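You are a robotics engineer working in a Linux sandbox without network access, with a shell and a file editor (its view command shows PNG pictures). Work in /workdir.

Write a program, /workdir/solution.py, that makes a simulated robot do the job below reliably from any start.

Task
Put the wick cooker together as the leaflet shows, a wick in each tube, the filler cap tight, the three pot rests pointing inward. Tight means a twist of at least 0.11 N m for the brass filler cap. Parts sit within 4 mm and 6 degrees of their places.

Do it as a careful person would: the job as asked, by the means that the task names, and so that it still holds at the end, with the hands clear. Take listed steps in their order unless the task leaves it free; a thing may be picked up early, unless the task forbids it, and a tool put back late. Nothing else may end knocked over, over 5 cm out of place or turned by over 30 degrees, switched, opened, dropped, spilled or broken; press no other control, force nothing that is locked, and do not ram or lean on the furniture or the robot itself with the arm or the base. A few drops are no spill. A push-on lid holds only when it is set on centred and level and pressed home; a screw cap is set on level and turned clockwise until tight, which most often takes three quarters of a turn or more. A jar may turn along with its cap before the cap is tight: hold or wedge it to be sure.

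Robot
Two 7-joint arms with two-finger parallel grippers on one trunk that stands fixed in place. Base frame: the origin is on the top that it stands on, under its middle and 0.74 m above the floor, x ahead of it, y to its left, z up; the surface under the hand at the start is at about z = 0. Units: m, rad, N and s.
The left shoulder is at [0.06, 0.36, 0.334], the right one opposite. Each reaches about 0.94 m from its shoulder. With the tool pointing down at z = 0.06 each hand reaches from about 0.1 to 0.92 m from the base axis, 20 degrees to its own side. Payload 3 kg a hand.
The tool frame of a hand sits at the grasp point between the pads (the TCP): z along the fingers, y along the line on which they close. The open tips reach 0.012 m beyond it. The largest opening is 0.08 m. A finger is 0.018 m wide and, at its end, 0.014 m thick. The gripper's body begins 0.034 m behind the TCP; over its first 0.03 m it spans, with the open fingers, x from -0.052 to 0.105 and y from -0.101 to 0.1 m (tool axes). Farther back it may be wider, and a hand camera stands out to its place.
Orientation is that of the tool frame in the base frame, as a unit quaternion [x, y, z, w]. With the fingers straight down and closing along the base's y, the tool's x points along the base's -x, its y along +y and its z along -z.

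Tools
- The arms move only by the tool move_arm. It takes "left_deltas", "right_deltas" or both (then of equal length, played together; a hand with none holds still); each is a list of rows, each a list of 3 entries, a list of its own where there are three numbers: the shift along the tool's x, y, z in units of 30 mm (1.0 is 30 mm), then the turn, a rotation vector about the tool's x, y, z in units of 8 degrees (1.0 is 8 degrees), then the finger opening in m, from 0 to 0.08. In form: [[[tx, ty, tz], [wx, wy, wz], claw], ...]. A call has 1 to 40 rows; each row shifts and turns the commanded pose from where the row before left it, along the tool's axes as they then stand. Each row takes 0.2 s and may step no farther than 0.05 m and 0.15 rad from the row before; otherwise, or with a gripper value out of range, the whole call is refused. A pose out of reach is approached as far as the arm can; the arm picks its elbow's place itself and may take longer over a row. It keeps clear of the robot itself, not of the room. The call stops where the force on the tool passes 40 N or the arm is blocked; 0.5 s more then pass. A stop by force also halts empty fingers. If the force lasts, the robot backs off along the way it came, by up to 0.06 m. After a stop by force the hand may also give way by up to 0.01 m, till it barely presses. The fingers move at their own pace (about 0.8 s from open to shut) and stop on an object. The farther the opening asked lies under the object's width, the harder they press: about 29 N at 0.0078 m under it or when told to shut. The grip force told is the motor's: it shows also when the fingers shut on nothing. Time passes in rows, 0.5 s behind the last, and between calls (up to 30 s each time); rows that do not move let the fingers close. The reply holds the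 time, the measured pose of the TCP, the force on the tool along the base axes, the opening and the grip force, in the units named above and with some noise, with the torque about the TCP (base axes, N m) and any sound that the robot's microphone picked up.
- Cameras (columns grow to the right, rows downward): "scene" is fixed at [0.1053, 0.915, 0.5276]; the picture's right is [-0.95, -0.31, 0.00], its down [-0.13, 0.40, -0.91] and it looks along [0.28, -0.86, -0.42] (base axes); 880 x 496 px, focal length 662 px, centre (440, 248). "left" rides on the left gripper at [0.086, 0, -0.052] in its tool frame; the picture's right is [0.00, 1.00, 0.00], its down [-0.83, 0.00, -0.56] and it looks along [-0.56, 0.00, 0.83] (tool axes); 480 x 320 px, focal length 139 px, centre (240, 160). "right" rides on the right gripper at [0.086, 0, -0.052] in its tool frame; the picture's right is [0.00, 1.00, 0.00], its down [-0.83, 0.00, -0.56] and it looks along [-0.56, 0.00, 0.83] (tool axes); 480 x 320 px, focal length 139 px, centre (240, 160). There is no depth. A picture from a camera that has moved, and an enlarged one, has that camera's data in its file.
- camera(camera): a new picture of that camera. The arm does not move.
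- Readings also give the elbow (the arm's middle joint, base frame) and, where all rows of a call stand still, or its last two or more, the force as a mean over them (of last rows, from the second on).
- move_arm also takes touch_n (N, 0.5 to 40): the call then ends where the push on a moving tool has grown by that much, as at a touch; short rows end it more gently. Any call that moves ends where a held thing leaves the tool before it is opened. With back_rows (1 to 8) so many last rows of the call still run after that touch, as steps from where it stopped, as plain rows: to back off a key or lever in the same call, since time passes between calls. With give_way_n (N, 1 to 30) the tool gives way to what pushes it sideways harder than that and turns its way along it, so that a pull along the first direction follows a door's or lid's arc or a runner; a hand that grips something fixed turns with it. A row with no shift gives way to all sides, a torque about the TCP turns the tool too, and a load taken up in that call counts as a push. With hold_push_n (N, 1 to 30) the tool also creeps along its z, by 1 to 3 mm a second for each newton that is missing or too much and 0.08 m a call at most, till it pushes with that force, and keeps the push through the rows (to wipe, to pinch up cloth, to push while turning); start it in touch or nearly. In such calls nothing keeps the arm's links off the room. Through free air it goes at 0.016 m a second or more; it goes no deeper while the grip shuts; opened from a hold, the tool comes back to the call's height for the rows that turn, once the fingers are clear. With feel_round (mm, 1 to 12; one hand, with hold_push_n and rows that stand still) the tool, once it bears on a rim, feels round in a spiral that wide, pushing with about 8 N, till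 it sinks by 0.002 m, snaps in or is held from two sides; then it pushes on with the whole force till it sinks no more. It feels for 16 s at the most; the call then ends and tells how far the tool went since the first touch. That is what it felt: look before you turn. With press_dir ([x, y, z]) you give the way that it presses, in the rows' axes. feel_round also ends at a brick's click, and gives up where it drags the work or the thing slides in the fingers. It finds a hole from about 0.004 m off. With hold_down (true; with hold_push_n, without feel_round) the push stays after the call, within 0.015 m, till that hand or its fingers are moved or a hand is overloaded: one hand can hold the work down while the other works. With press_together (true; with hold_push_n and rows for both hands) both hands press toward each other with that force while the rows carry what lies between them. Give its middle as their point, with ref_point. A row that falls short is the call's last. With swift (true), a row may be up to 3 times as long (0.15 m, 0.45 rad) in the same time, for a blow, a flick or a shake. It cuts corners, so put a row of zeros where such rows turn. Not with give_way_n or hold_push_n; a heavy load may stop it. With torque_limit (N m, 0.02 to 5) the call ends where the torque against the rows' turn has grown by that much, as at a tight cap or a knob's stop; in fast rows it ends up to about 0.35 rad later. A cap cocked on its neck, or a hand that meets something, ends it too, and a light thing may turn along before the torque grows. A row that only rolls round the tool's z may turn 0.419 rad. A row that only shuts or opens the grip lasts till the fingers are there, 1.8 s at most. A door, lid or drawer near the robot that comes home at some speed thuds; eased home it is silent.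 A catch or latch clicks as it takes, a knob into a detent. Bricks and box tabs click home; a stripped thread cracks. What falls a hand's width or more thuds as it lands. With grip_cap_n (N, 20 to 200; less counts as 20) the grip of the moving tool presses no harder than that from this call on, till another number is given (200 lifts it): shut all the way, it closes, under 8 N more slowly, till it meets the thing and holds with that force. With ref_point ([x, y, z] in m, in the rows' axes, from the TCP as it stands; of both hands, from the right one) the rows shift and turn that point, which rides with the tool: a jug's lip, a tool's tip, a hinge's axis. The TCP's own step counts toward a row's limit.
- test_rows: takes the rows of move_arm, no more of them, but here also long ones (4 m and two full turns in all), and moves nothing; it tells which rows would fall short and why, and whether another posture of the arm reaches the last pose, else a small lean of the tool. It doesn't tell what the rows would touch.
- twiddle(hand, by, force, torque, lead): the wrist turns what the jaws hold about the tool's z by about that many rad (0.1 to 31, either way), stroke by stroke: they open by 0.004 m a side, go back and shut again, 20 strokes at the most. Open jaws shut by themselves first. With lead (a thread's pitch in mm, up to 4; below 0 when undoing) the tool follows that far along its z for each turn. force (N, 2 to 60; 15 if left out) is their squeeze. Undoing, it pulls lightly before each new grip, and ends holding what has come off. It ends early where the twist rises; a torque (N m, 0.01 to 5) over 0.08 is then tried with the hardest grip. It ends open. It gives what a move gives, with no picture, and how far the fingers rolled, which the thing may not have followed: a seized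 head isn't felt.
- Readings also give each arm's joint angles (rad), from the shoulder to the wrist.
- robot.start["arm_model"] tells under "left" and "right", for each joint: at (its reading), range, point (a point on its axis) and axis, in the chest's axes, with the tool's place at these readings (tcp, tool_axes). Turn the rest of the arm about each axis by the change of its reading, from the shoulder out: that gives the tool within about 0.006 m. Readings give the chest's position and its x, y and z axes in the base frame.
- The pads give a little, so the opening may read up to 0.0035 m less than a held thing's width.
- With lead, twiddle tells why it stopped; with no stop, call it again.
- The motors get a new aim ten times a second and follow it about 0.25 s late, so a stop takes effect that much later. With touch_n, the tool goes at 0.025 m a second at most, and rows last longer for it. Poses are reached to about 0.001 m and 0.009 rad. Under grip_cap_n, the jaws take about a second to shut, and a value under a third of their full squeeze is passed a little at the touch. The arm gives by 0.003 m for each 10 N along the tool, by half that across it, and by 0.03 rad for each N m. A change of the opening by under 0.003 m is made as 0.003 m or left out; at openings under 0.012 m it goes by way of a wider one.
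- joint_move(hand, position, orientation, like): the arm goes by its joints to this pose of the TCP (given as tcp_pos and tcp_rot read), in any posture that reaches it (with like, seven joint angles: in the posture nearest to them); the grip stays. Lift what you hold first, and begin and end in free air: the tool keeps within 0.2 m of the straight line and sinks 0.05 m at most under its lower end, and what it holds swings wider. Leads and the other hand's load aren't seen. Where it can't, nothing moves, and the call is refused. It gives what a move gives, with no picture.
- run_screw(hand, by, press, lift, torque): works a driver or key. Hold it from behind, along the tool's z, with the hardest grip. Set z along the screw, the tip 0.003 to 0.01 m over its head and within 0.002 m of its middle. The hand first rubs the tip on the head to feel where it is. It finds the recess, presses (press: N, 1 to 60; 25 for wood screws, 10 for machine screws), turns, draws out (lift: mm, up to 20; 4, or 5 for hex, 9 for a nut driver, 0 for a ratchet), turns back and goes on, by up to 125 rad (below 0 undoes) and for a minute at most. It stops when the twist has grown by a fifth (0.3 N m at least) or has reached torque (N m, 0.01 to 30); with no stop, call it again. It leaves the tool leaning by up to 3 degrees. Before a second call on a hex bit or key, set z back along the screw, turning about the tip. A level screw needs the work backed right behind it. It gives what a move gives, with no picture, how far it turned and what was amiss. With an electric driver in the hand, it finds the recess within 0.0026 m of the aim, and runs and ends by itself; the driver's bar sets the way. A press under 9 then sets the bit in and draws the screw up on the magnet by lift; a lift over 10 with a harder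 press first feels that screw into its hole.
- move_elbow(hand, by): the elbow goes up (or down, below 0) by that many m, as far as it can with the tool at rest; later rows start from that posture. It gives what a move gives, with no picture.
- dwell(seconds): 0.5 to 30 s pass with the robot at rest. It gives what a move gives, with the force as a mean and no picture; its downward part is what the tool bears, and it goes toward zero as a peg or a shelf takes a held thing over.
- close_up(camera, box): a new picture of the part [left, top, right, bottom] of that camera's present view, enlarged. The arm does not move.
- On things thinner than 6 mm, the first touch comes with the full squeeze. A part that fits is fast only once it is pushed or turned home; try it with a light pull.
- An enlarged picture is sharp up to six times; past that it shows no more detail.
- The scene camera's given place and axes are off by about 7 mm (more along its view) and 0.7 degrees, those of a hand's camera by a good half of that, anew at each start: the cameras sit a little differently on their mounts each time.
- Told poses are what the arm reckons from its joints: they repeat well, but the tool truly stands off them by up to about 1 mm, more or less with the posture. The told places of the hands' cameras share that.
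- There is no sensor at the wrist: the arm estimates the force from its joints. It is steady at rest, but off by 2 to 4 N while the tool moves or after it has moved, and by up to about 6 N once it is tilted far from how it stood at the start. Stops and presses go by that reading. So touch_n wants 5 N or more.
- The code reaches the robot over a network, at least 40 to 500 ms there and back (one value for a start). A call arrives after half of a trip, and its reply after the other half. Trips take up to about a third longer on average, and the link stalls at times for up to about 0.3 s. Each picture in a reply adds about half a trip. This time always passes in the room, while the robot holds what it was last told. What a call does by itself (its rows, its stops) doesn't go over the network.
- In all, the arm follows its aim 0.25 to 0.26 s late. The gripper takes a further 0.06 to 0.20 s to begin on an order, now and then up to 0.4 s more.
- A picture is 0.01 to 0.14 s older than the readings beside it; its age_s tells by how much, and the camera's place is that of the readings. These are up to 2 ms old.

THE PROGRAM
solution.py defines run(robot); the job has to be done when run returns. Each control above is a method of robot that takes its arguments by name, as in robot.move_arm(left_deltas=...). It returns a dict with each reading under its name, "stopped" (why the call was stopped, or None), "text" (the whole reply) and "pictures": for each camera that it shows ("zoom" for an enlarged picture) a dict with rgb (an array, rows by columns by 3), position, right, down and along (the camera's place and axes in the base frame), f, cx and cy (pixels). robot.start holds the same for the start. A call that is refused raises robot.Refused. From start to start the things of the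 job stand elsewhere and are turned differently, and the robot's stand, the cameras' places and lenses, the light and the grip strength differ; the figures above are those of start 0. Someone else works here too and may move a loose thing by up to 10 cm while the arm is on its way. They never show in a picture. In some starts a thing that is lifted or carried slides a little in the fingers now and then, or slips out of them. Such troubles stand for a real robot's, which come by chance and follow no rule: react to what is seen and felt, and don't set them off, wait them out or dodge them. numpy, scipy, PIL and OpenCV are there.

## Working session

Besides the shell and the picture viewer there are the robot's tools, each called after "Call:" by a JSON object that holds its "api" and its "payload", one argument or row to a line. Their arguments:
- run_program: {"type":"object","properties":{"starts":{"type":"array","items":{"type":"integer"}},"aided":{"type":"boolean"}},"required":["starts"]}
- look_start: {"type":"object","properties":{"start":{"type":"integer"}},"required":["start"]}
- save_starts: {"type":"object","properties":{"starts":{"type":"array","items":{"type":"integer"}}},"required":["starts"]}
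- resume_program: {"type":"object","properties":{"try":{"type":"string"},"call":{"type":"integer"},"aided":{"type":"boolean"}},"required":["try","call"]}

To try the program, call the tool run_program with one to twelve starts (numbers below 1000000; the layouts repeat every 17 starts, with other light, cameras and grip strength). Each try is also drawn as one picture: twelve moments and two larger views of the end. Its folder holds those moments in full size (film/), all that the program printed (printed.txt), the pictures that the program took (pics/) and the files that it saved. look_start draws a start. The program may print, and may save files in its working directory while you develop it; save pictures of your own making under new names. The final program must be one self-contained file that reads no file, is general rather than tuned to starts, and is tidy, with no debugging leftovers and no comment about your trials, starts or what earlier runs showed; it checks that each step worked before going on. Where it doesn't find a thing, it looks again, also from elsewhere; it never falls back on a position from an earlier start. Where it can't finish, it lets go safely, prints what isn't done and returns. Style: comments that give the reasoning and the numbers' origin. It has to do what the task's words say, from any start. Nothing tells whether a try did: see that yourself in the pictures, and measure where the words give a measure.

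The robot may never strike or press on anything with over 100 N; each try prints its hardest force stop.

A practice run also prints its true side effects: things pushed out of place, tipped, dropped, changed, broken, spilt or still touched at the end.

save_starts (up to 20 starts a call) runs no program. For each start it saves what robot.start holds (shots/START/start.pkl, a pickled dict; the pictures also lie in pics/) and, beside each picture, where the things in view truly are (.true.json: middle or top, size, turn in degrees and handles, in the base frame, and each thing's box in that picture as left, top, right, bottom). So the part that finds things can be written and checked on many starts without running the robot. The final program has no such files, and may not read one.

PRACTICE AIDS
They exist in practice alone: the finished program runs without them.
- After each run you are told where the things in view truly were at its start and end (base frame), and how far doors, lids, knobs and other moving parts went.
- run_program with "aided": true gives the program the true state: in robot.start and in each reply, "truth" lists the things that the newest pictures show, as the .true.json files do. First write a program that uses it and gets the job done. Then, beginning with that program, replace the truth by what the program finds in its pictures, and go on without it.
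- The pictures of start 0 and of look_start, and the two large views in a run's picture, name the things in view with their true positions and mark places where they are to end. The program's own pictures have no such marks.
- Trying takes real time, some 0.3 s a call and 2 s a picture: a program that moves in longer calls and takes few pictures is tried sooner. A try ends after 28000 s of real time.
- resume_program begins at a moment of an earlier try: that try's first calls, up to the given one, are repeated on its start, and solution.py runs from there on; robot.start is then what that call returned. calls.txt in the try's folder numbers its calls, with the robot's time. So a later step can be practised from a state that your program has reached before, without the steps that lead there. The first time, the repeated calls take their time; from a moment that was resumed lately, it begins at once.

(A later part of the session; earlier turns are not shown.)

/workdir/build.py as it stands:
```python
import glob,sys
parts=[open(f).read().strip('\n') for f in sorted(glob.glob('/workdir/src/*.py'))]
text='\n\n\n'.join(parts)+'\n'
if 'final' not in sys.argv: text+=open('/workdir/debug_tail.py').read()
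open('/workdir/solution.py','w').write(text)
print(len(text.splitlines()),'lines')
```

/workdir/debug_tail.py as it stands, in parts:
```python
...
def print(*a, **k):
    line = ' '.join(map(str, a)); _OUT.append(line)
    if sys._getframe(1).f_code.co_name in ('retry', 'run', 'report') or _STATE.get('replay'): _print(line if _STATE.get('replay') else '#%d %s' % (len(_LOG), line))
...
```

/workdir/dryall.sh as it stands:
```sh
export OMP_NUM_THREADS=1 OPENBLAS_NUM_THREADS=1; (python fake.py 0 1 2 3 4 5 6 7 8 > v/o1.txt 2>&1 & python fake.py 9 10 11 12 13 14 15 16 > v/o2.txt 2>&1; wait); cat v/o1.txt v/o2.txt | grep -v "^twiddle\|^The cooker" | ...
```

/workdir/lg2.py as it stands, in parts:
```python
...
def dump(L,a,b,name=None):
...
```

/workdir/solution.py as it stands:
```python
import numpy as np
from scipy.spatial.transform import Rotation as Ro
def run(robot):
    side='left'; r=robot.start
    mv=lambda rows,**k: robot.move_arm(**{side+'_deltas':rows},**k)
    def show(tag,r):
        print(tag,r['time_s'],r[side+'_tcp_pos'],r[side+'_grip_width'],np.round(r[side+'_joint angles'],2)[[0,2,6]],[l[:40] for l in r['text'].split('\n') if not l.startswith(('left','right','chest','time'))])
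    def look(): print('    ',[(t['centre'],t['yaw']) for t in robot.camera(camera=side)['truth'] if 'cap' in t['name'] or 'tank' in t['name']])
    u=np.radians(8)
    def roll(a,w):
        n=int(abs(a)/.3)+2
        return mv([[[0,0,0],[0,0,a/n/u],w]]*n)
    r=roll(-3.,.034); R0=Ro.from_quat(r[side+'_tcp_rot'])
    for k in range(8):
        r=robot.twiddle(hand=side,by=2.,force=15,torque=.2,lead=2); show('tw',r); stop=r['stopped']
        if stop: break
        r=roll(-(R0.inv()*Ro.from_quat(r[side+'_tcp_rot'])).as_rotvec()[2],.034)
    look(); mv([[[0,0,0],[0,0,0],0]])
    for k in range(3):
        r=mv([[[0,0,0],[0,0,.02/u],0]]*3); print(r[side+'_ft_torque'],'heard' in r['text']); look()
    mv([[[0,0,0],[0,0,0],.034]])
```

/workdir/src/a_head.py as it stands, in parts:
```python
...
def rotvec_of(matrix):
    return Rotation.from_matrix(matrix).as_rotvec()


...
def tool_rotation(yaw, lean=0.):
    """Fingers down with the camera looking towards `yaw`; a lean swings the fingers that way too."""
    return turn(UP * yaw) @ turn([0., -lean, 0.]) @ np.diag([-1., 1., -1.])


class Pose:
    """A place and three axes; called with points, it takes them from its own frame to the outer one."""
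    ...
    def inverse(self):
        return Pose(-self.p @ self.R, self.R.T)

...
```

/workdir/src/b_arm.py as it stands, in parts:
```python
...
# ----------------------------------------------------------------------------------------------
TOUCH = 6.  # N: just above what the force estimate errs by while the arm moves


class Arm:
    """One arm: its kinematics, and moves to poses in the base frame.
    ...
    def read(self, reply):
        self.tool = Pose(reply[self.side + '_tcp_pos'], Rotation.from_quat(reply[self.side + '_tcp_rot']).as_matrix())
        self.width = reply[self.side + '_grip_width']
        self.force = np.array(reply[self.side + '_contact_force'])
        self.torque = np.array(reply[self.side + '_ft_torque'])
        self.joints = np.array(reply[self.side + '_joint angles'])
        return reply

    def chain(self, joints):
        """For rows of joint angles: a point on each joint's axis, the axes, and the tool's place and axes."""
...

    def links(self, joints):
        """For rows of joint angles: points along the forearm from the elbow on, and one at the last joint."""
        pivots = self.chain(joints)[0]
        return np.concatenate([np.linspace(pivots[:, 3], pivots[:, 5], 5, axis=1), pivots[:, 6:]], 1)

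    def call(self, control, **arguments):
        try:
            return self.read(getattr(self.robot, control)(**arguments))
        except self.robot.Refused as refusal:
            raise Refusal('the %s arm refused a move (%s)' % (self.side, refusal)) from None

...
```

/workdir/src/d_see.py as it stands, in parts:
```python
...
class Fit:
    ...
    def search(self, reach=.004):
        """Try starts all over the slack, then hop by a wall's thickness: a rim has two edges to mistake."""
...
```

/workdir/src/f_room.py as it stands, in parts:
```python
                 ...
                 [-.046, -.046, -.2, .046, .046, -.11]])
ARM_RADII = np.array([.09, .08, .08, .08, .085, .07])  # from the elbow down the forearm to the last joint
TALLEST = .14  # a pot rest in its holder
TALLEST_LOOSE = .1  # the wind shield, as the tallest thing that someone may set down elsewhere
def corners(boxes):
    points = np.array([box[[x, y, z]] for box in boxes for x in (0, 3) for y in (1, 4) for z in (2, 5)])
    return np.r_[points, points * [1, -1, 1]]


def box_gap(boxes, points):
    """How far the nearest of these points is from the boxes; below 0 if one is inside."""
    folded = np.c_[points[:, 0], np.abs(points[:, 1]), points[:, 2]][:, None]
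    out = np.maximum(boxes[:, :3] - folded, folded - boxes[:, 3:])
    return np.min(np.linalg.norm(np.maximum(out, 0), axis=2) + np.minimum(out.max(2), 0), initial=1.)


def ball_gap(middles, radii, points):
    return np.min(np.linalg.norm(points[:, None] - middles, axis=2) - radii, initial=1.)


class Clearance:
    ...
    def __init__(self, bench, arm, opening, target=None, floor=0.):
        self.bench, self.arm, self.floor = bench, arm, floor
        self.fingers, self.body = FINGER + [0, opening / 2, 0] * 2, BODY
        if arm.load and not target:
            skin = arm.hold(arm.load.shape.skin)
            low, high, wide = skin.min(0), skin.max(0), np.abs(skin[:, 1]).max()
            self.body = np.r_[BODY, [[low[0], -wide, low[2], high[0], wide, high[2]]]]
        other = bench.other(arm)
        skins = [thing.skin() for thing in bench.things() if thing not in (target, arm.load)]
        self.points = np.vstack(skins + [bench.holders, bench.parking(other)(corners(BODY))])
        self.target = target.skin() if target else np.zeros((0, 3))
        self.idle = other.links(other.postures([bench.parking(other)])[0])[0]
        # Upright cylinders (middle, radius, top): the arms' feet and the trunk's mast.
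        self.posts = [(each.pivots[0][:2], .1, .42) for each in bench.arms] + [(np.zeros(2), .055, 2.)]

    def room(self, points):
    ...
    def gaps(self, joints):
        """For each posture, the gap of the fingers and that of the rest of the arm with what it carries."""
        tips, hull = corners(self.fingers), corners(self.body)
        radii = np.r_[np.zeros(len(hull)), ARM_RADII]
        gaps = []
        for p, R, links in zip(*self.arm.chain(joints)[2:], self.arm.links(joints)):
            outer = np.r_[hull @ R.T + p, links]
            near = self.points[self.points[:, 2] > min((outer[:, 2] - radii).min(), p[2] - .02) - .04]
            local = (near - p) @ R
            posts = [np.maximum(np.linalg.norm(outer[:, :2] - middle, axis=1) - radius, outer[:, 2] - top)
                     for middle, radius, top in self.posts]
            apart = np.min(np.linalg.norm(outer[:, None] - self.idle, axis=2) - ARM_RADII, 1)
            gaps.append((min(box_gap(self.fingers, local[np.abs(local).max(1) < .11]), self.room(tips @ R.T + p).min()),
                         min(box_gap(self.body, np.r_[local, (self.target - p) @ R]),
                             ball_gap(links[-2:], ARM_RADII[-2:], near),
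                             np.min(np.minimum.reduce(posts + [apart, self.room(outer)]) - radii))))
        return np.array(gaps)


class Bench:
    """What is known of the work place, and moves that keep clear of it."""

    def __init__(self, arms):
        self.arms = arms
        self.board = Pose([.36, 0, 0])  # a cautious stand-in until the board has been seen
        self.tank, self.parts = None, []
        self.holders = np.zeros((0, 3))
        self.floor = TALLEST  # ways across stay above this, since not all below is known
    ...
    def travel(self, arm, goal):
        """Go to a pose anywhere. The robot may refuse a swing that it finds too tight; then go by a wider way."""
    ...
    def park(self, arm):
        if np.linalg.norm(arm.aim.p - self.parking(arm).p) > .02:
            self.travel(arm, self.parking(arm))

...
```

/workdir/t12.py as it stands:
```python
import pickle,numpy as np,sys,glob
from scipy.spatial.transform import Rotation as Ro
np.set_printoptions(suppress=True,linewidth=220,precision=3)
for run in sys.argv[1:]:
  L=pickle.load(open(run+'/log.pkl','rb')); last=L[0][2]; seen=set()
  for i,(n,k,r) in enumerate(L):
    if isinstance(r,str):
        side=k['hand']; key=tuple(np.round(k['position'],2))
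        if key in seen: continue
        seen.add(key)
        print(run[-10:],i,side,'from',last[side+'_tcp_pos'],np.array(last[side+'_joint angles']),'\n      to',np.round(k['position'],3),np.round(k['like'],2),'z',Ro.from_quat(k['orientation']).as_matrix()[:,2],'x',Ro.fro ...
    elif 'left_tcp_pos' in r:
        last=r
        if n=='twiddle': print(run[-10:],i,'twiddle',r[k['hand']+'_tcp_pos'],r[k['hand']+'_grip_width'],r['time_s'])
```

```bash
cd /workdir && python - <<'E'
p='/workdir/src/b_arm.py'; s=open(p).read()
a=s.index('    def links'); b=s.index('    def call')
s=s[:a]+'''    def links(self, joints):
        """For rows of joint angles, the middles of balls (see ARM_RADII) that stand for the arm."""
        pivots, axes = self.chain(joints)[:2]
        shoulder = pivots[:, 1:2] + np.array([[-.07], [0], [.07]]) * axes[:, 1:2]
        upper_arm = (pivots[:, 1:2] + pivots[:, 2:3]) / 2
        forearm = np.linspace(pivots[:, 3], pivots[:, 5], 5, axis=1)
        return np.concatenate([shoulder, upper_arm, forearm, pivots[:, 6:]], 1)

'''+s[b:]
s=s.replace('''TOUCH = 6.  # N: just above what the force estimate errs by while the arm moves
''','''TOUCH = 6.  # N: just above what the force estimate errs by while the arm moves
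# Three balls across the shoulder, one in the upper arm, five from the elbow to the wrist, one at the last joint.
ARM_RADII = np.array([.062, .062, .062, .065, .085, .075, .075, .075, .075, .056])
''')
open(p,'w').write(s)
p='/workdir/src/f_room.py'; s=open(p).read()
s=s.replace('''ARM_RADII = np.array([.09, .08, .08, .08, .085, .07])  # from the elbow down the forearm to the last joint
''','')
s=s.replace('''        self.posts = [(each.pivots[0][:2], .1, .42) for each in bench.arms] + [(np.zeros(2), .055, 2.)]
''','''        self.posts = [(each.pivots[0][:2], radius, top) for each in bench.arms for radius, top in ((.095, .15), (.065, .33))]
        self.posts.append((np.zeros(2), .06, 2.))
''')
a=s.index("        tips, hull = corners(self.fingers)"); b=s.index("class Bench")
s=s[:a]+'''        tips, hull = corners(self.fingers), corners(self.body)
        radii = np.r_[np.zeros(len(hull)), ARM_RADII[4:]]
        gaps = []
        for p, R, links in zip(*self.arm.chain(joints)[2:], self.arm.links(joints)):
            outer = np.r_[hull @ R.T + p, links[4:]]
            near = self.points[self.points[:, 2] > min((outer[:, 2] - radii).min(), p[2] - .02) - .04]
            local = (near - p) @ R
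            posts = [np.maximum(np.linalg.norm(outer[:, :2] - middle, axis=1) - radius, outer[:, 2] - top)
                     for middle, radius, top in self.posts]
            balls, sizes = np.r_[self.idle, links[:3]], np.r_[ARM_RADII, ARM_RADII[:3]]
            apart = np.min(np.linalg.norm(outer[:, None] - balls, axis=2) - sizes, 1)
            room = self.room(outer) - .015 * (radii > 0)  # balls are a rough likeness of the wrist and elbow
            gaps.append((min(box_gap(self.fingers, local[np.abs(local).max(1) < .11]), self.room(tips @ R.T + p).min()),
                         min(box_gap(self.body, np.r_[local, (self.target - p) @ R]),
                             ball_gap(links[-2:], ARM_RADII[-2:], near),
                             np.min(np.minimum.reduce(posts + [apart, room]) - radii))))
        return np.array(gaps)


'''+s[b:]
open(p,'w').write(s)
E
time sh dryall.sh
```

```text
0 ca:r12 tw:r2.0 wi:l0 wi:l0 wi:l0 wi:l0 wi:l0 wi:l0 na:r12 wi:r0 sh:l0 sp:l0 re:r0 re:r0 re:l0 calls 277 pics 118 28s
1 ca:r12 tw:l2.0 wi:l0 wi:l0 wi:l0 wi:l0 wi:l0 wi:l0 na:r12 wi:r0 sh:l0 sp:l0 re:r0 re:r0 re:r0 calls 276 pics 118 26s
2 ca:r12 tw:l2.0 wi:l0 wi:l0 wi:l0 wi:l0 wi:l0 wi:l0 na:r0 wi:r0 sh:l0 sp:l0 re:r0 re:r0 re:l0 calls 287 pics 118 25s
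3 ca:r0 tw:l2.0 wi:l0 wi:l0 wi:l0 wi:l0 wi:l0 wi:l0 na:r36 wi:r0 sh:l0 sp:l0 re:r0 re:r0 re:l0 calls 291 pics 118 26s
4 ca:l0 tw:l2.0 wi:l0 wi:l0 wi:l0 wi:l0 wi:l0 wi:l0 na:l24 wi:r24 sh:l0 sp:l0 re:r0 re:r0 re:l0 calls 281 pics 118 28s
5 ca:r36 tw:l2.0 wi:l0 wi:l0 wi:l0 wi:l0 wi:l0 wi:l0 na:r12 wi:r0 sh:l0 sp:l0 re:r0 re:r0 re:r0 calls 281 pics 118 26s
6 ca:r0 tw:l2.0 wi:l0 wi:l0 wi:l0 wi:l0 wi:l0 wi:l0 na:r12 wi:r0 sh:l0 sp:l0 re:r0 re:r0 re:l0 calls 287 pics 118 27s
7 ca:r36 tw:l2.0 wi:l0 wi:l0 wi:l0 wi:l0 wi:l0 wi:l0 na:r0 wi:r0 sh:l0 sp:l12 re:r12 re:r0 re:r0 calls 284 pics 118 25s
8 ca:r24 tw:l2.0 wi:l0 wi:l0 wi:l0 wi:l0 wi:l0 wi:l0 na:r0 wi:r0 sh:l0 sp:l0 re:r0 re:r0 re:l0 calls 284 pics 118 27s
9 ca:r12 tw:l1.4 wi:l0 wi:l0 wi:l0 wi:l0 wi:l0 wi:l0 na:r0 wi:r0 sh:l0 sp:l0 re:r0 re:l0 re:r0 calls 289 pics 118 26s
10 ca:r24 tw:l2.0 wi:l0 wi:l0 wi:l0 wi:l0 wi:l0 wi:l0 na:r12 wi:r0 sh:l0 sp:l12 re:r0 re:r0 re:l0 calls 287 pics 118 27s
11 ca:r0 tw:l1.2 wi:l0 wi:l0 wi:l0 wi:l0 wi:l0 wi:l0 na:r12 wi:r0 sh:l0 sp:r12 re:r0 re:l0 re:r0 calls 353 pics 151 30s
12 ca:l0 tw:l1.2 wi:l0 wi:l0 wi:l0 wi:l0 wi:l0 wi:l0 na:l48 wi:r12 sh:l0 sp:l0 re:r0 re:l0 re:l0 calls 287 pics 118 28s
13 ca:r12 tw:l2.0 wi:l0 wi:l0 wi:l0 wi:l0 wi:l0 wi:l0 na:r12 wi:r0 sh:l0 sp:l0 re:r0 re:r0 re:l0 calls 286 pics 118 26s
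14 ca:r0 tw:l2.0 wi:l0 wi:l0 wi:l0 wi:l0 wi:l0 wi:l0 na:r12 wi:r0 sh:l0 sp:l0 re:r0 re:r0 re:r0 calls 281 pics 118 27s
15 ca:r36 tw:l2.0 wi:l0 wi:l0 wi:l12 wi:l12 wi:r24 wi:r36 na:r0 wi:r0 sh:l0 sp:r12 re:r12 re:r0 re:r0 calls 294 pics 117 26s
16 ca:l0 tw:l2.0 wi:l0 wi:l0 wi:l0 wi:l0 wi:l0 wi:l0 na:r0 wi:r0 sh:l0 sp:r12 re:r0 re:r0 re:r0 calls 279 pics 118 27s
real	3m59.198s
user	7m31.179s
sys	0m0.402s
```

```bash
cd /workdir && python build.py
```

```text
1511 lines
```

Call:
{"api": "run_program", "payload": {
  "starts": [0,1,4],
  "aided": true
}}

```text
start 0: the program ran to its end; ended at 200 s after 92 calls; force stops 0; side effects: none; picture: runs/027_start0/film.png
truly, at the start (base frame, m): green fuel tank middle [0.362, 0.068, 0.062], turned -90.0 degrees; cotton wick middle [0.252, -0.102, 0.041], turned -90.0 degrees; cotton wick middle [0.252, -0.15, 0.041], turned -90.0 degrees; cotton wick middle [0.252, -0.198, 0.041], turned -90.0 degrees; cotton wick middle [0.302, -0.102, 0.041], turned -90.0 degrees; cotton wick middle [0.302, -0.15, 0.041], turned -90.0 degrees; cotton wick middle [0.302, -0.198, 0.041], turned -90.0 degrees; narrow burner sleeve middle [0.311, 0.404, 0.051], turned -13.0 degrees; wide burner sleeve middle [0.281, 0.271, 0.051], turned 110.0 degrees; wind shield middle [0.432, 0.278, 0.054], turned -90.0 degrees; flame spreader middle [0.257, -0.258, 0.021], turned -87.0 degrees; iron pot rest middle [0.438, -0.097, 0.072], turned 0.0 degrees; iron pot rest middle [0.438, -0.147, 0.072], turned 0.0 degrees; iron pot rest middle [0.439, -0.197, 0.072], turned 0.0 degrees; brass filler cap middle [0.443, -0.26, 0.016], turned 75.0 degrees; leaflet middle [0.627, 0.105, 0.133], turned -90.0 degrees
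truly, at the end (base frame, m): green fuel tank middle [0.362, 0.068, 0.062], turned -90.0 degrees; cotton wick middle [0.252, -0.102, 0.041], turned -90.0 degrees; cotton wick middle [0.252, -0.15, 0.041], turned -90.0 degrees; cotton wick middle [0.252, -0.198, 0.041], turned -90.0 degrees; cotton wick middle [0.302, -0.102, 0.041], turned -90.0 degrees; cotton wick middle [0.302, -0.15, 0.041], turned -90.0 degrees; cotton wick middle [0.302, -0.198, 0.041], turned -90.0 degrees; narrow burner sleeve middle [0.311, 0.404, 0.051], turned -13.0 degrees; wide burner sleeve middle [0.281, 0.271, 0.051], turned 110.0 degrees; wind shield middle [0.432, 0.278, 0.054], turned -90.0 degrees; flame spreader middle [0.257, -0.258, 0.021], turned -87.0 degrees; iron pot rest middle [0.438, -0.097, 0.072], turned 0.0 degrees; iron pot rest middle [0.438, -0.147, 0.072], turned 0.0 degrees; iron pot rest middle [0.439, -0.197, 0.072], turned 0.0 degrees; brass filler cap middle [0.37, -0.194, 0.016], turned 75.0 degrees; orange t-shirt middle [0.326, 0.58, 0.046], its own corners (two of the hem, then the upper outer ends) [[0.283, 0.481, 0.002], [0.301, 0.513, 0.001], [0.366, 0.483, 0.031], [0.351, 0.483, 0.004]], the middle of its top edge [0.347, 0.638, 0.079], 12% lying open
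#67 Trying again: the filler cap is not where it was.
#91 Trying again: the filler cap cannot be reached.
#91 Trying again: the filler cap cannot be reached.
#91 Trying again: the filler cap cannot be reached.
#91 Trying again: the filler cap cannot be reached.
#91 Not done: the filler cap cannot be reached.
#93 calls 93 t 200 cpu 31

start 1: the program ran to its end; ended at 799 s after 388 calls; force stops 0; side effects: none; picture: runs/027_start1/film.png
truly, at the start (base frame, m): green fuel tank middle [0.333, -0.002, 0.062], turned 83.0 degrees; cotton wick middle [0.252, -0.152, 0.041], turned -90.0 degrees; cotton wick middle [0.252, -0.2, 0.041], turned -90.0 degrees; cotton wick middle [0.252, -0.248, 0.041], turned -90.0 degrees; cotton wick middle [0.302, -0.152, 0.041], turned -90.0 degrees; cotton wick middle [0.302, -0.2, 0.041], turned -90.0 degrees; cotton wick middle [0.302, -0.248, 0.041], turned -90.0 degrees; narrow burner sleeve middle [0.258, 0.358, 0.051], turned -170.0 degrees; wide burner sleeve middle [0.094, 0.127, 0.043], turned 57.0 degrees; wind shield middle [0.432, 0.228, 0.054], turned -90.0 degrees; flame spreader middle [0.342, -0.304, 0.021], turned -90.0 degrees; iron pot rest middle [0.438, -0.147, 0.072], turned 0.0 degrees; iron pot rest middle [0.439, -0.197, 0.072], turned 0.0 degrees; iron pot rest middle [0.439, -0.247, 0.072], turned 0.0 degrees; brass filler cap middle [0.407, -0.347, 0.014], turned -88.0 degrees; leaflet middle [0.629, -0.002, 0.133], turned -90.0 degrees
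truly, at the end (base frame, m): green fuel tank middle [0.33, -0.002, 0.062], turned 81.0 degrees; cotton wick middle [0.336, 0.035, 0.106], turned 171.0 degrees; cotton wick middle [0.295, -0.016, 0.106], turned -99.0 degrees; cotton wick middle [0.36, -0.026, 0.106], turned -113.0 degrees; cotton wick middle [0.366, 0.011, 0.106], turned 51.0 degrees; cotton wick middle [0.301, 0.021, 0.106], turned 111.0 degrees; cotton wick middle [0.324, -0.039, 0.106], turned 113.0 degrees; narrow burner sleeve middle [0.258, 0.358, 0.051], turned -170.0 degrees; wide burner sleeve middle [0.094, 0.127, 0.043], turned 57.0 degrees; wind shield middle [0.432, 0.228, 0.054], turned -90.0 degrees; flame spreader middle [0.342, -0.304, 0.021], turned -90.0 degrees; iron pot rest middle [0.438, -0.147, 0.071], turned 0.0 degrees; iron pot rest middle [0.438, -0.197, 0.071], turned 0.0 degrees; iron pot rest middle [0.438, -0.247, 0.071], turned 0.0 degrees; brass filler cap middle [0.416, -0.015, 0.074], turned 10.0 degrees; orange t-shirt middle [0.326, 0.53, 0.046], its own corners (two of the hem, then the upper outer ends) [[0.283, 0.431, 0.002], [0.301, 0.463, 0.001], [0.366, 0.433, 0.031], [0.351, 0.433, 0.004]], the middle of its top edge [0.347, 0.588, 0.079], 12% lying open
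#67 Trying again: the filler cap is not where it was.
#283 Trying again: the right arm refused a move (it found no way there; nothing moved).
#304 Trying again: the right arm refused a move (it found no way there; nothing moved).
#325 Trying again: the right arm refused a move (it found no way there; nothing moved).
#346 Trying again: the right arm refused a move (it found no way there; nothing moved).
#367 Trying again: the right arm refused a move (it found no way there; nothing moved).
#388 Not done: the right arm refused a move (it found no way there; nothing moved).
#389 calls 389 t 799 cpu 53

start 4: the program ran to its end; ended at 631 s after 329 calls; force stops 0; side effects: none; picture: runs/027_start4/film.png
truly, at the start (base frame, m): green fuel tank middle [0.362, 0.018, 0.062], turned -90.0 degrees; cotton wick middle [0.252, -0.152, 0.041], turned -90.0 degrees; cotton wick middle [0.252, -0.2, 0.041], turned -90.0 degrees; cotton wick middle [0.252, -0.248, 0.041], turned -90.0 degrees; cotton wick middle [0.302, -0.152, 0.041], turned -90.0 degrees; cotton wick middle [0.302, -0.2, 0.041], turned -90.0 degrees; cotton wick middle [0.302, -0.248, 0.041], turned -90.0 degrees; narrow burner sleeve middle [0.304, 0.39, 0.049], turned -100.0 degrees; wide burner sleeve middle [0.184, 0.265, 0.048], turned 6.0 degrees; wind shield middle [0.432, 0.228, 0.054], turned -90.0 degrees; flame spreader middle [0.281, -0.334, 0.021], turned -1.0 degrees; iron pot rest middle [0.438, -0.147, 0.072], turned 0.0 degrees; iron pot rest middle [0.438, -0.197, 0.072], turned 0.0 degrees; iron pot rest middle [0.438, -0.247, 0.072], turned 0.0 degrees; brass filler cap middle [0.361, -0.303, 0.016], turned -117.0 degrees; leaflet middle [0.633, 0.014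, 0.133], turned -90.0 degrees
truly, at the end (base frame, m): green fuel tank middle [0.362, 0.018, 0.062], turned -90.0 degrees; cotton wick middle [0.362, -0.019, 0.106], turned -75.0 degrees; cotton wick middle [0.396, 0.037, 0.106], turned -75.0 degrees; cotton wick middle [0.329, 0.037, 0.106], turned 14.0 degrees; cotton wick middle [0.329, -0.001, 0.106], turned 60.0 degrees; cotton wick middle [0.395, -0.001, 0.106], turned 120.0 degrees; cotton wick middle [0.362, 0.057, 0.106], turned -30.0 degrees; narrow burner sleeve middle [0.362, 0.019, 0.116], turned 171.0 degrees; wide burner sleeve middle [0.183, 0.265, 0.048], turned 6.0 degrees; wind shield middle [0.432, 0.228, 0.054], turned -90.0 degrees; flame spreader middle [0.281, -0.334, 0.021], turned -1.0 degrees; iron pot rest middle [0.438, -0.147, 0.071], turned 0.0 degrees; iron pot rest middle [0.438, -0.197, 0.071], turned 0.0 degrees; iron pot rest middle [0.438, -0.247, 0.071], turned 0.0 degrees; brass filler cap middle [0.275, 0.018, 0.074], turned 168.0 degrees; orange t-shirt middle [0.326, 0.53, 0.046], its own corners (two of the hem, then the upper outer ends) [[0.283, 0.431, 0.002], [0.302, 0.463, 0.001], [0.366, 0.433, 0.031], [0.351, 0.433, 0.004]], the middle of its top edge [0.347, 0.588, 0.078], 12% lying open
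#279 Trying again: the right arm refused a move (it found no way there; nothing moved).
#289 Trying again: the right arm refused a move (it found no way there; nothing moved).
#299 Trying again: the right arm refused a move (it found no way there; nothing moved).
#309 Trying again: the right arm refused a move (it found no way there; nothing moved).
#319 Trying again: the right arm refused a move (it found no way there; nothing moved).
#329 Not done: the right arm refused a move (it found no way there; nothing moved).
#330 calls 330 t 631 cpu 76
```

```bash
cd /workdir && python t12.py runs/027_start1 runs/027_start4; grep -v "^    fit" runs/027_start1/debug.txt | cut -c1-200 | sed -n 1,200p | grep -v found | head -90
```

```text
027_start1 111 twiddle [0.419, -0.0134, 0.0885] 0.041 214.0
027_start1 113 twiddle [0.419, -0.0137, 0.0876] 0.041 227.6
027_start1 115 twiddle [0.4188, -0.0135, 0.0873] 0.0413 241.2
027_start1 117 twiddle [0.4189, -0.0135, 0.0871] 0.0413 254.6
027_start1 119 twiddle [0.419, -0.0134, 0.0859] 0.0413 268.2
027_start1 121 twiddle [0.419, -0.0134, 0.0859] 0.0413 281.4
027_start1 123 twiddle [0.4187, -0.0128, 0.0856] 0.0413 300.1
027_start1 125 twiddle [0.419, -0.0134, 0.0853] 0.0413 315.0
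027_start1 262 right from [0.58, -0.0203, 0.4355] [ 0.452  0.206  0.176  1.536 -0.131  1.426 -1.068] 
      to [0.264 0.358 0.173] [ 1.08  0.82  0.31  1.28 -0.26  1.08 -1.99] z [ 0.  0. -1.] x [0.966 0.259 0.   ] it found no way there; nothing moved
027_start1 274 right from [0.4862, 0.0413, 0.3635] [ 0.55   0.105  0.244  1.857 -0.136  1.204 -0.764] 
      to [0.264 0.355 0.173] [ 1.07  0.81  0.31  1.31 -0.25  1.07 -1.46] z [ 0. -0. -1.] x [ 0.966 -0.259  0.   ] it found no way there; nothing moved
027_start1 279 right from [0.4859, 0.0397, 0.3622] [ 0.525  0.098  0.269  1.871 -0.14   1.192 -0.627] 
      to [0.259 0.356 0.13 ] [ 1.11  0.8   0.2   1.45  0.06  0.81 -1.15] z [-0.147  0.147 -0.978] x [ 0.692 -0.692 -0.208] it found no way there; nothing moved
027_start4 19 right from [0.3499, 0.0066, 0.2198] [ 0.747 -0.073  0.155  2.477  0.012  0.735 -3.297] 
      to [0.279 0.099 0.22 ] [ 0.85  0.32  0.54  2.04 -0.78  1.45 -0.6 ] z [ 0.5   -0.5   -0.707] x [ 0.5   -0.5    0.707] it found no way there; nothing moved
027_start4 21 right from [0.42, -0.2885, 0.4202] [ 0.18  -0.611  0.012  2.426  0.007  1.323  0.188] 
      to [0.279 0.099 0.183] [ 0.85  0.39  0.53  2.04 -0.82  1.41 -0.54] z [ 0.5   -0.5   -0.707] x [ 0.5   -0.5    0.707] it found no way there; nothing moved
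027_start4 101 twiddle [0.2739, 0.0178, 0.0883] 0.0414 176.9
027_start4 103 twiddle [0.274, 0.018, 0.088] 0.041 190.0
027_start4 105 twiddle [0.2737, 0.0179, 0.0873] 0.041 203.3
027_start4 107 twiddle [0.2741, 0.0175, 0.0875] 0.041 216.4
027_start4 109 twiddle [0.2743, 0.0181, 0.0868] 0.0414 229.7
027_start4 111 twiddle [0.2739, 0.0178, 0.0865] 0.0414 242.6
027_start4 113 twiddle [0.275, 0.0184, 0.0867] 0.041 263.8
027_start4 115 twiddle [0.2757, 0.0175, 0.0856] 0.041 278.3
027_start4 274 right from [0.2745, 0.1738, 0.1599] [0.96  0.333 0.082 2.176 1.166 0.81  0.895] 
      to [0.211 0.297 0.16 ] [ 1.06  0.52  0.28  1.91  0.27  0.5  -1.31] z [-0.184  0.296 -0.937] x [ 0.688 -0.642 -0.338] it found no way there; nothing moved
  mount right [3.7 2.9 -3.5] [ 0.49  0.21 -0.2 ]
  mount left [3.3 -0.6 4.4] [-0.13  0.17 -0.41]
  scan [ 0.3269 -0.2261  0.    ]
  scan [0.33   0.2638 0.    ]
== cap  call 62 t 114 cpu 16
  plan right [ 0.4071 -0.3442  0.0267] lean 2 yaw 60
Trying again: the filler cap is not where it was.
== cap  call 67 t 129 cpu 18
  scan [ 0.4015 -0.3467  0.    ]
  plan right [ 0.4065 -0.3525  0.0212] lean -30 yaw -90
  plan right [ 0.4064 -0.3521  0.0215] lean -29 yaw -91
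  picked call 86 w 0.0262
   STOP 96 move_arm stopped in row 6 (right hand): the force on the tool changed by as much as was asked; the commanded pose now lies on the row's line, as far along as the tool got
   STOP 123 twiddle the twist at the wrist rose to the torque asked for
   STOP 125 twiddle the twist at the wrist rose to the torque asked for
== wick  call 132 t 323 cpu 21
  plan left [ 0.3022 -0.1518  0.0674] lean -0 yaw 30
  plan left [ 0.3013 -0.1522  0.0648] lean -0 yaw 30
  picked call 143 w 0.0090
== wick  call 153 t 365 cpu 25
  plan left [ 0.2517 -0.1519  0.0669] lean 0 yaw -90
  plan left [ 0.2513 -0.1523  0.0656] lean 0 yaw -90
  picked call 164 w 0.0090
   STOP 169 move_arm stopped in row 10 (left hand): the force on the tool changed by as much as was asked; the commanded pose now lies on the row's line, as far along as the tool got
   STOP 170 move_arm stopped in row 2 (left hand): it sank and bears again, or is held from two sides; the commanded pose is now the measured one
== wick  call 175 t 411 cpu 29
  plan left [ 0.3019 -0.1996  0.0668] lean -0 yaw -30
  plan left [ 0.3008 -0.2002  0.0656] lean -0 yaw -30
  picked call 186 w 0.0090
== wick  call 195 t 451 cpu 34
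  plan left [ 0.2517 -0.1998  0.0668] lean -0 yaw 135
  plan left [ 0.2505 -0.2008  0.065 ] lean 0 yaw -60
  picked call 206 w 0.0090
== wick  call 215 t 486 cpu 37
  plan left [ 0.3021 -0.2475  0.0669] lean 0 yaw -30
  plan left [ 0.3008 -0.2491  0.0654] lean -0 yaw -30
  picked call 226 w 0.0090
   STOP 231 move_arm stopped in row 13 (left hand): the force on the tool changed by as much as was asked; the commanded pose now lies on the row's line, as far along as the tool got
== wick  call 237 t 543 cpu 41
  plan left [ 0.2519 -0.2478  0.0666] lean 0 yaw -105
  plan left [ 0.2515 -0.2487  0.0664] lean 0 yaw -105
  picked call 248 w 0.0086
   STOP 253 move_arm stopped in row 10 (left hand): the force on the tool changed by as much as was asked; the commanded pose now lies on the row's line, as far along as the tool got
   STOP 254 move_arm stopped in row 2 (left hand): it sank and bears again, or is held from two sides; the commanded pose is now the measured one
== narrow  call 259 t 593 cpu 44
  plan right [0.2587 0.3561 0.0857] lean 12 yaw 135
== narrow  call 283 t 632 cpu 46
  plan right [0.2587 0.3561 0.0857] lean 12 yaw 135
== narrow  call 304 t 666 cpu 47
  plan right [0.2587 0.3561 0.0857] lean 12 yaw 135
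== narrow  call 325 t 698 cpu 49
  plan right [0.2587 0.3561 0.0857] lean 12 yaw 135
== narrow  call 346 t 731 cpu 50
  plan right [0.2587 0.3561 0.0857] lean 12 yaw 135
== narrow  call 367 t 765 cpu 51
  plan right [0.2587 0.3561 0.0857] lean 12 yaw 135
calls 389 t 799 cpu 53
```

```bash
cd /workdir && cat > xb.py <<'E'
"""python xb.py xNN.py : library from src + experiment -> solution.py"""
import glob,sys
parts=[open(f).read().strip('\n') for f in sorted(glob.glob('/workdir/src/*.py'))]
open('/workdir/solution.py','w').write('\n\n\n'.join(parts)+'\nnp.set_printoptions(suppress=True, linewidth=200, precision=3)\n'+open(sys.argv[1]).read())
E
cat > x30.py <<'E'
import pickle
def run(robot):
    job=Job(robot); b=job.bench; R,L=job.arms; b.floor=.1; b.board=Pose([.362,.018,0]); out=[]
    b.park(L)
    home=Pose([.38,.1,.2],tool_rotation(np.radians(135)))
    b.travel(R,home)
    first=True
    for yaw in (135,45):
      home=Pose([.38,.1,.2],tool_rotation(np.radians(yaw))); b.travel(R,home)
      for y in (.1,.2,.3,.36,.42):
        goal=Pose([.05,y,.2],home.R); mid=Pose([.38,y,.2],home.R)
        poses=[mid]+[Pose([x,y,.2],home.R) for x in np.arange(.36,.04,-.02)]
        steps=[a.inverse()@c for a,c in zip([R.aim]+poses,poses)]
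        rows=[[(s.p/.03).tolist(),(rotvec_of(s.R)/np.radians(8)).tolist(),.08] for s in steps]
        r=robot.test_rows(right_deltas=rows)
        t=[l for l in r['text'].split('\n') if not l.startswith(('left_','right_','chest','time'))]
        print(yaw,y,' | '.join(t)[:420 if first else 260]); first=False
E
python xb.py x30.py
```

```text
(no output)
```

Call:
{"api": "run_program", "payload": {
  "starts": [4],
  "aided": true
}}

```text
start 4: the program ran to its end; ended at 25 s after 18 calls; force stops 0; side effects: none; picture: runs/028_start4/film.png
truly, at the start (base frame, m): green fuel tank middle [0.362, 0.018, 0.062], turned -90.0 degrees; cotton wick middle [0.252, -0.152, 0.041], turned -90.0 degrees; cotton wick middle [0.252, -0.2, 0.041], turned -90.0 degrees; cotton wick middle [0.252, -0.248, 0.041], turned -90.0 degrees; cotton wick middle [0.302, -0.152, 0.041], turned -90.0 degrees; cotton wick middle [0.302, -0.2, 0.041], turned -90.0 degrees; cotton wick middle [0.302, -0.248, 0.041], turned -90.0 degrees; narrow burner sleeve middle [0.304, 0.39, 0.049], turned -100.0 degrees; wide burner sleeve middle [0.184, 0.265, 0.048], turned 6.0 degrees; wind shield middle [0.432, 0.228, 0.054], turned -90.0 degrees; flame spreader middle [0.281, -0.334, 0.021], turned -1.0 degrees; iron pot rest middle [0.438, -0.147, 0.072], turned 0.0 degrees; iron pot rest middle [0.438, -0.197, 0.072], turned 0.0 degrees; iron pot rest middle [0.438, -0.247, 0.072], turned 0.0 degrees; brass filler cap middle [0.361, -0.303, 0.016], turned -117.0 degrees; leaflet middle [0.633, 0.014, 0.133], turned -90.0 degrees
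truly, at the end (base frame, m): green fuel tank middle [0.362, 0.018, 0.062], turned -90.0 degrees; cotton wick middle [0.252, -0.152, 0.041], turned -90.0 degrees; cotton wick middle [0.252, -0.2, 0.041], turned -90.0 degrees; cotton wick middle [0.252, -0.248, 0.041], turned -90.0 degrees; narrow burner sleeve middle [0.304, 0.39, 0.049], turned -100.0 degrees; wide burner sleeve middle [0.184, 0.265, 0.048], turned 6.0 degrees; wind shield middle [0.432, 0.228, 0.054], turned -90.0 degrees; flame spreader middle [0.281, -0.334, 0.021], turned -1.0 degrees; iron pot rest middle [0.438, -0.147, 0.072], turned 0.0 degrees; iron pot rest middle [0.438, -0.197, 0.072], turned 0.0 degrees; iron pot rest middle [0.438, -0.247, 0.072], turned 0.0 degrees; blue work board middle [0.362, 0.018, 0.018], turned -90.0 degrees; leaflet middle [0.633, 0.014, 0.133], turned -90.0 degrees; orange t-shirt middle [0.326, 0.529, 0.046], its own corners (two of the hem, then the upper outer ends) [[0.283, 0.431, 0.002], [0.302, 0.463, 0.001], [0.366, 0.433, 0.031], [0.351, 0.433, 0.004]], the middle of its top edge [0.347, 0.588, 0.079], 12% lying open
135 0.1 every row is in reach
135 0.2 right hand would fall short: row 12, 13, 14, 15, 16, 17 (row 12: the arm would meet the other arm; short by 0.015 m and 0.0 rad; no clear posture reaches the last pose from here; it does with the tool turned by [0.367, 0.367, 0.0] rad about the base axes)
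135 0.3 right hand would fall short: row 9, 10, 11, 12, 13, 14, 15, 16, 17 (row 9: the arm would meet the other arm; short by 0.01 m and 0.0 rad; no clear posture reaches the last pose from here)
135 0.36 right hand would fall short: row 6, 7, 8, 9, 10, 11, 12, 13, 14, 15, 16, 17 (row 6: the arm would meet the other arm; short by 0.02 m and 0.0 rad; no clear posture reaches the last pose from here)
135 0.42 right hand would fall short: row 1, 2, 3, 4, 5, 6, 7, 8, 9, 10, 11, 12, 13, 14, 15, 16, 17 (row 1: the arm is stretched; short by 0.043 m and 0.0 rad; no clear posture reaches the last pose from here)
45 0.1 every row is in reach
45 0.2 right hand would fall short: row 9, 10, 11, 12, 13, 14, 15, 16, 17 (row 9: the arm would meet the other arm; short by 0.02 m and 0.0 rad; no clear posture reaches the last pose from here; it does with the tool turned by [0.192, 0.192, 0.0] rad about the base a
45 0.3 right hand would fall short: row 9, 10, 11, 12, 13, 14, 15, 16, 17 (row 9: the arm would meet the other arm; short by 0.01 m and 0.0 rad; no clear posture reaches the last pose from here)
45 0.36 right hand would fall short: row 6, 7, 8, 9, 10, 11, 12, 13, 14, 15, 16, 17 (row 6: the arm would meet the other arm; short by 0.02 m and 0.0 rad; no clear posture reaches the last pose from here)
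45 0.42 right hand would fall short: row 1, 2, 3, 4, 5, 6, 7, 8, 9, 10, 11, 12, 13, 14, 15, 16, 17 (row 1: the arm is stretched; short by 0.043 m and 0.0 rad; no clear posture reaches the last pose from here)
```

```bash
cd /workdir && cat > x31.py <<'E'
import pickle,re
def run(robot):
    job=Job(robot); b=job.bench; R,L=job.arms; b.floor=.1; b.board=Pose([.362,.018,0]); out=[]
    for park in ([.4,.7,.42],[.3,.62,.45],[.16,.72,.42],[.4,.52,.45]):
      b.travel(R,Pose([.4,-.2,.3],tool_rotation(0)))
      b.travel(L,Pose(park,tool_rotation(0))); print('park',park,L.joints)
      for yaw,lean in ((135,0),(45,0),(90,0),(0,0),(90,25),(135,25)):
        home=Pose([.4,.1,.2],tool_rotation(np.radians(yaw),np.radians(lean))); b.travel(R,home); res=[]
        for z in (.08,.17):
          for y in (.05,.12,.2,.26,.32,.38):
            poses=[Pose([x,y,z],home.R) for x in np.arange(.36,-.035,-.01)]
            steps=[a.inverse()@c for a,c in zip([R.aim]+poses,poses)]
            rows=[[(s.p/.03).tolist(),(rotvec_of(s.R)/np.radians(8)).tolist(),.08] for s in steps]
            r=robot.test_rows(right_deltas=rows)
            m=re.search(r'\(row (\d+): ([^;]*);',r['text'])
            n=int(m.group(1)) if m else 0; why=m.group(2) if m else ''
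            out.append((L.joints,R.joints,yaw,lean,y,z,poses[n-1].p[0] if n else None,why))
            res.append('%.2f%s'%(poses[n-1].p[0],why[-4:]) if n else '-')
        print(' ',yaw,lean,' '.join(res))
    pickle.dump((robot.start['arm_model'],out),open('bound.pkl','wb')); print({o[-1] for o in out})
E
python xb.py x31.py
```

```text
(no output)
```

Call:
{"api": "run_program", "payload": {
  "starts": [4],
  "aided": true
}}

```text
start 4: the program ran to its end; ended at 121 s after 321 calls; force stops 0; side effects: none; picture: runs/029_start4/film.png
truly, at the start (base frame, m): green fuel tank middle [0.362, 0.018, 0.062], turned -90.0 degrees; cotton wick middle [0.252, -0.152, 0.041], turned -90.0 degrees; cotton wick middle [0.252, -0.2, 0.041], turned -90.0 degrees; cotton wick middle [0.252, -0.248, 0.041], turned -90.0 degrees; cotton wick middle [0.302, -0.152, 0.041], turned -90.0 degrees; cotton wick middle [0.302, -0.2, 0.041], turned -90.0 degrees; cotton wick middle [0.302, -0.248, 0.041], turned -90.0 degrees; narrow burner sleeve middle [0.304, 0.39, 0.049], turned -100.0 degrees; wide burner sleeve middle [0.184, 0.265, 0.048], turned 6.0 degrees; wind shield middle [0.432, 0.228, 0.054], turned -90.0 degrees; flame spreader middle [0.281, -0.334, 0.021], turned -1.0 degrees; iron pot rest middle [0.438, -0.147, 0.072], turned 0.0 degrees; iron pot rest middle [0.438, -0.197, 0.072], turned 0.0 degrees; iron pot rest middle [0.438, -0.247, 0.072], turned 0.0 degrees; brass filler cap middle [0.361, -0.303, 0.016], turned -117.0 degrees; leaflet middle [0.633, 0.014, 0.133], turned -90.0 degrees
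truly, at the end (base frame, m): green fuel tank middle [0.362, 0.018, 0.062], turned -90.0 degrees; cotton wick middle [0.252, -0.152, 0.041], turned -90.0 degrees; cotton wick middle [0.252, -0.2, 0.041], turned -90.0 degrees; cotton wick middle [0.252, -0.248, 0.041], turned -90.0 degrees; cotton wick middle [0.302, -0.152, 0.041], turned -90.0 degrees; cotton wick middle [0.302, -0.2, 0.041], turned -90.0 degrees; cotton wick middle [0.302, -0.248, 0.041], turned -90.0 degrees; narrow burner sleeve middle [0.304, 0.39, 0.049], turned -100.0 degrees; wide burner sleeve middle [0.184, 0.265, 0.048], turned 6.0 degrees; wind shield middle [0.432, 0.228, 0.054], turned -90.0 degrees; flame spreader middle [0.281, -0.334, 0.021], turned -1.0 degrees; iron pot rest middle [0.438, -0.147, 0.072], turned 0.0 degrees; iron pot rest middle [0.438, -0.197, 0.072], turned 0.0 degrees; iron pot rest middle [0.438, -0.247, 0.072], turned 0.0 degrees; brass filler cap middle [0.361, -0.303, 0.016], turned -117.0 degrees; blue work board middle [0.362, 0.018, 0.018], turned -90.0 degrees
1 arm 0.24 arm
  135 25 0.07body 0.03body 0.03body 0.14body 0.19body 0.21body 0.05body 0.03body - 0.13 arm 0.16 arm 0.22 arm
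park [0.3, 0.62, 0.45] [-0.787 -0.654 -0.028  2.382 -0.016  1.412 -0.808]
  135 0 0.10body -0.00body 0.16 arm 0.21 arm 0.23 arm 0.29 arm 0.07body -0.01body 0.17 arm 0.22 arm 0.25 arm 0.30 arm
  45 0 0.08body -0.00body 0.18body 0.23body 0.24body 0.29 arm 0.06body -0.01body 0.20 arm 0.21 arm 0.25 arm 0.30 arm
  90 0 0.01body 0.01body 0.16 arm 0.21body 0.26body 0.29 arm -0.01body -0.01body 0.17 arm 0.23 arm 0.25 arm 0.30 arm
  0 0 0.04body 0.05body 0.16 arm 0.22body 0.26body 0.29 arm 0.01body 0.03body 0.17 arm 0.21 arm 0.25 arm 0.30 arm
  90 25 0.10body 0.04body 0.01body 0.17body 0.25body 0.26body 0.08body 0.01body -0.00body 0.15 arm 0.21 arm 0.25 arm
  135 25 0.07body 0.03body 0.03body 0.14body 0.18body 0.21body 0.05body 0.03body - 0.13 arm 0.16 arm 0.22 arm
park [0.16, 0.72, 0.42] [-1.272 -0.588 -0.024  2.409 -0.009  1.319 -1.293]
  135 0 0.10body -0.00body 0.07body 0.22 arm 0.24 arm 0.31 arm 0.07body -0.01body 0.12 arm 0.22 arm 0.25 arm 0.33 arm
  45 0 0.08body -0.00body 0.18body 0.23body 0.24 arm 0.31 arm 0.06body -0.01body 0.11 arm 0.24 arm 0.25 arm 0.33 arm
  90 0 0.01body 0.01body - 0.21 arm 0.26body 0.31 arm -0.01body -0.01body 0.11 arm 0.22 arm 0.27 arm 0.33 arm
  0 0 0.04body 0.05body 0.15body 0.22 arm 0.26body 0.31 arm 0.01body 0.03body 0.16 arm 0.22 arm 0.25 arm 0.33 arm
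  90 25 0.10body 0.04body 0.01body 0.17body 0.25body 0.26body 0.08body 0.01body -0.00body - 0.21 arm 0.25 arm
  135 25 0.07body 0.03body 0.03body 0.14body 0.18body 0.21body 0.05body 0.03body - 0.11 arm 0.18 arm 0.21 arm
park [0.4, 0.52, 0.45] [-0.456 -0.581  0.014  2.327  0.005  1.395 -0.445]
  135 0 0.10body -0.00body 0.15 arm 0.19 arm 0.21 arm 0.26 arm 0.07body -0.01body 0.16 arm 0.19 arm 0.23 arm 0.27 arm
  45 0 0.08body -0.00body 0.18body 0.24 arm 0.24body 0.26 arm 0.06body -0.01body 0.19 arm 0.20 arm 0.23 arm 0.27 arm
  90 0 0.01body 0.01body 0.15 arm 0.21body 0.26body 0.26 arm -0.01body -0.01body 0.16 arm 0.21 arm 0.23 arm 0.27 arm
  0 0 0.04body 0.05body 0.15 arm 0.22body 0.26body 0.26 arm 0.01body 0.03body 0.16 arm 0.20 arm 0.23 arm 0.27 arm
  90 25 0.10body 0.04body 0.01body 0.17body 0.25body 0.26body 0.08body 0.01body -0.00body 0.14 arm 0.19 arm 0.23 arm
  135 25 0.07body 0.03body 0.03body 0.14body 0.19body 0.21body 0.05body 0.03body 0.03 arm 0.12 arm 0.14 arm 0.20 arm
{'', "the arm would meet the robot's body", 'the arm would meet the other arm'}
```

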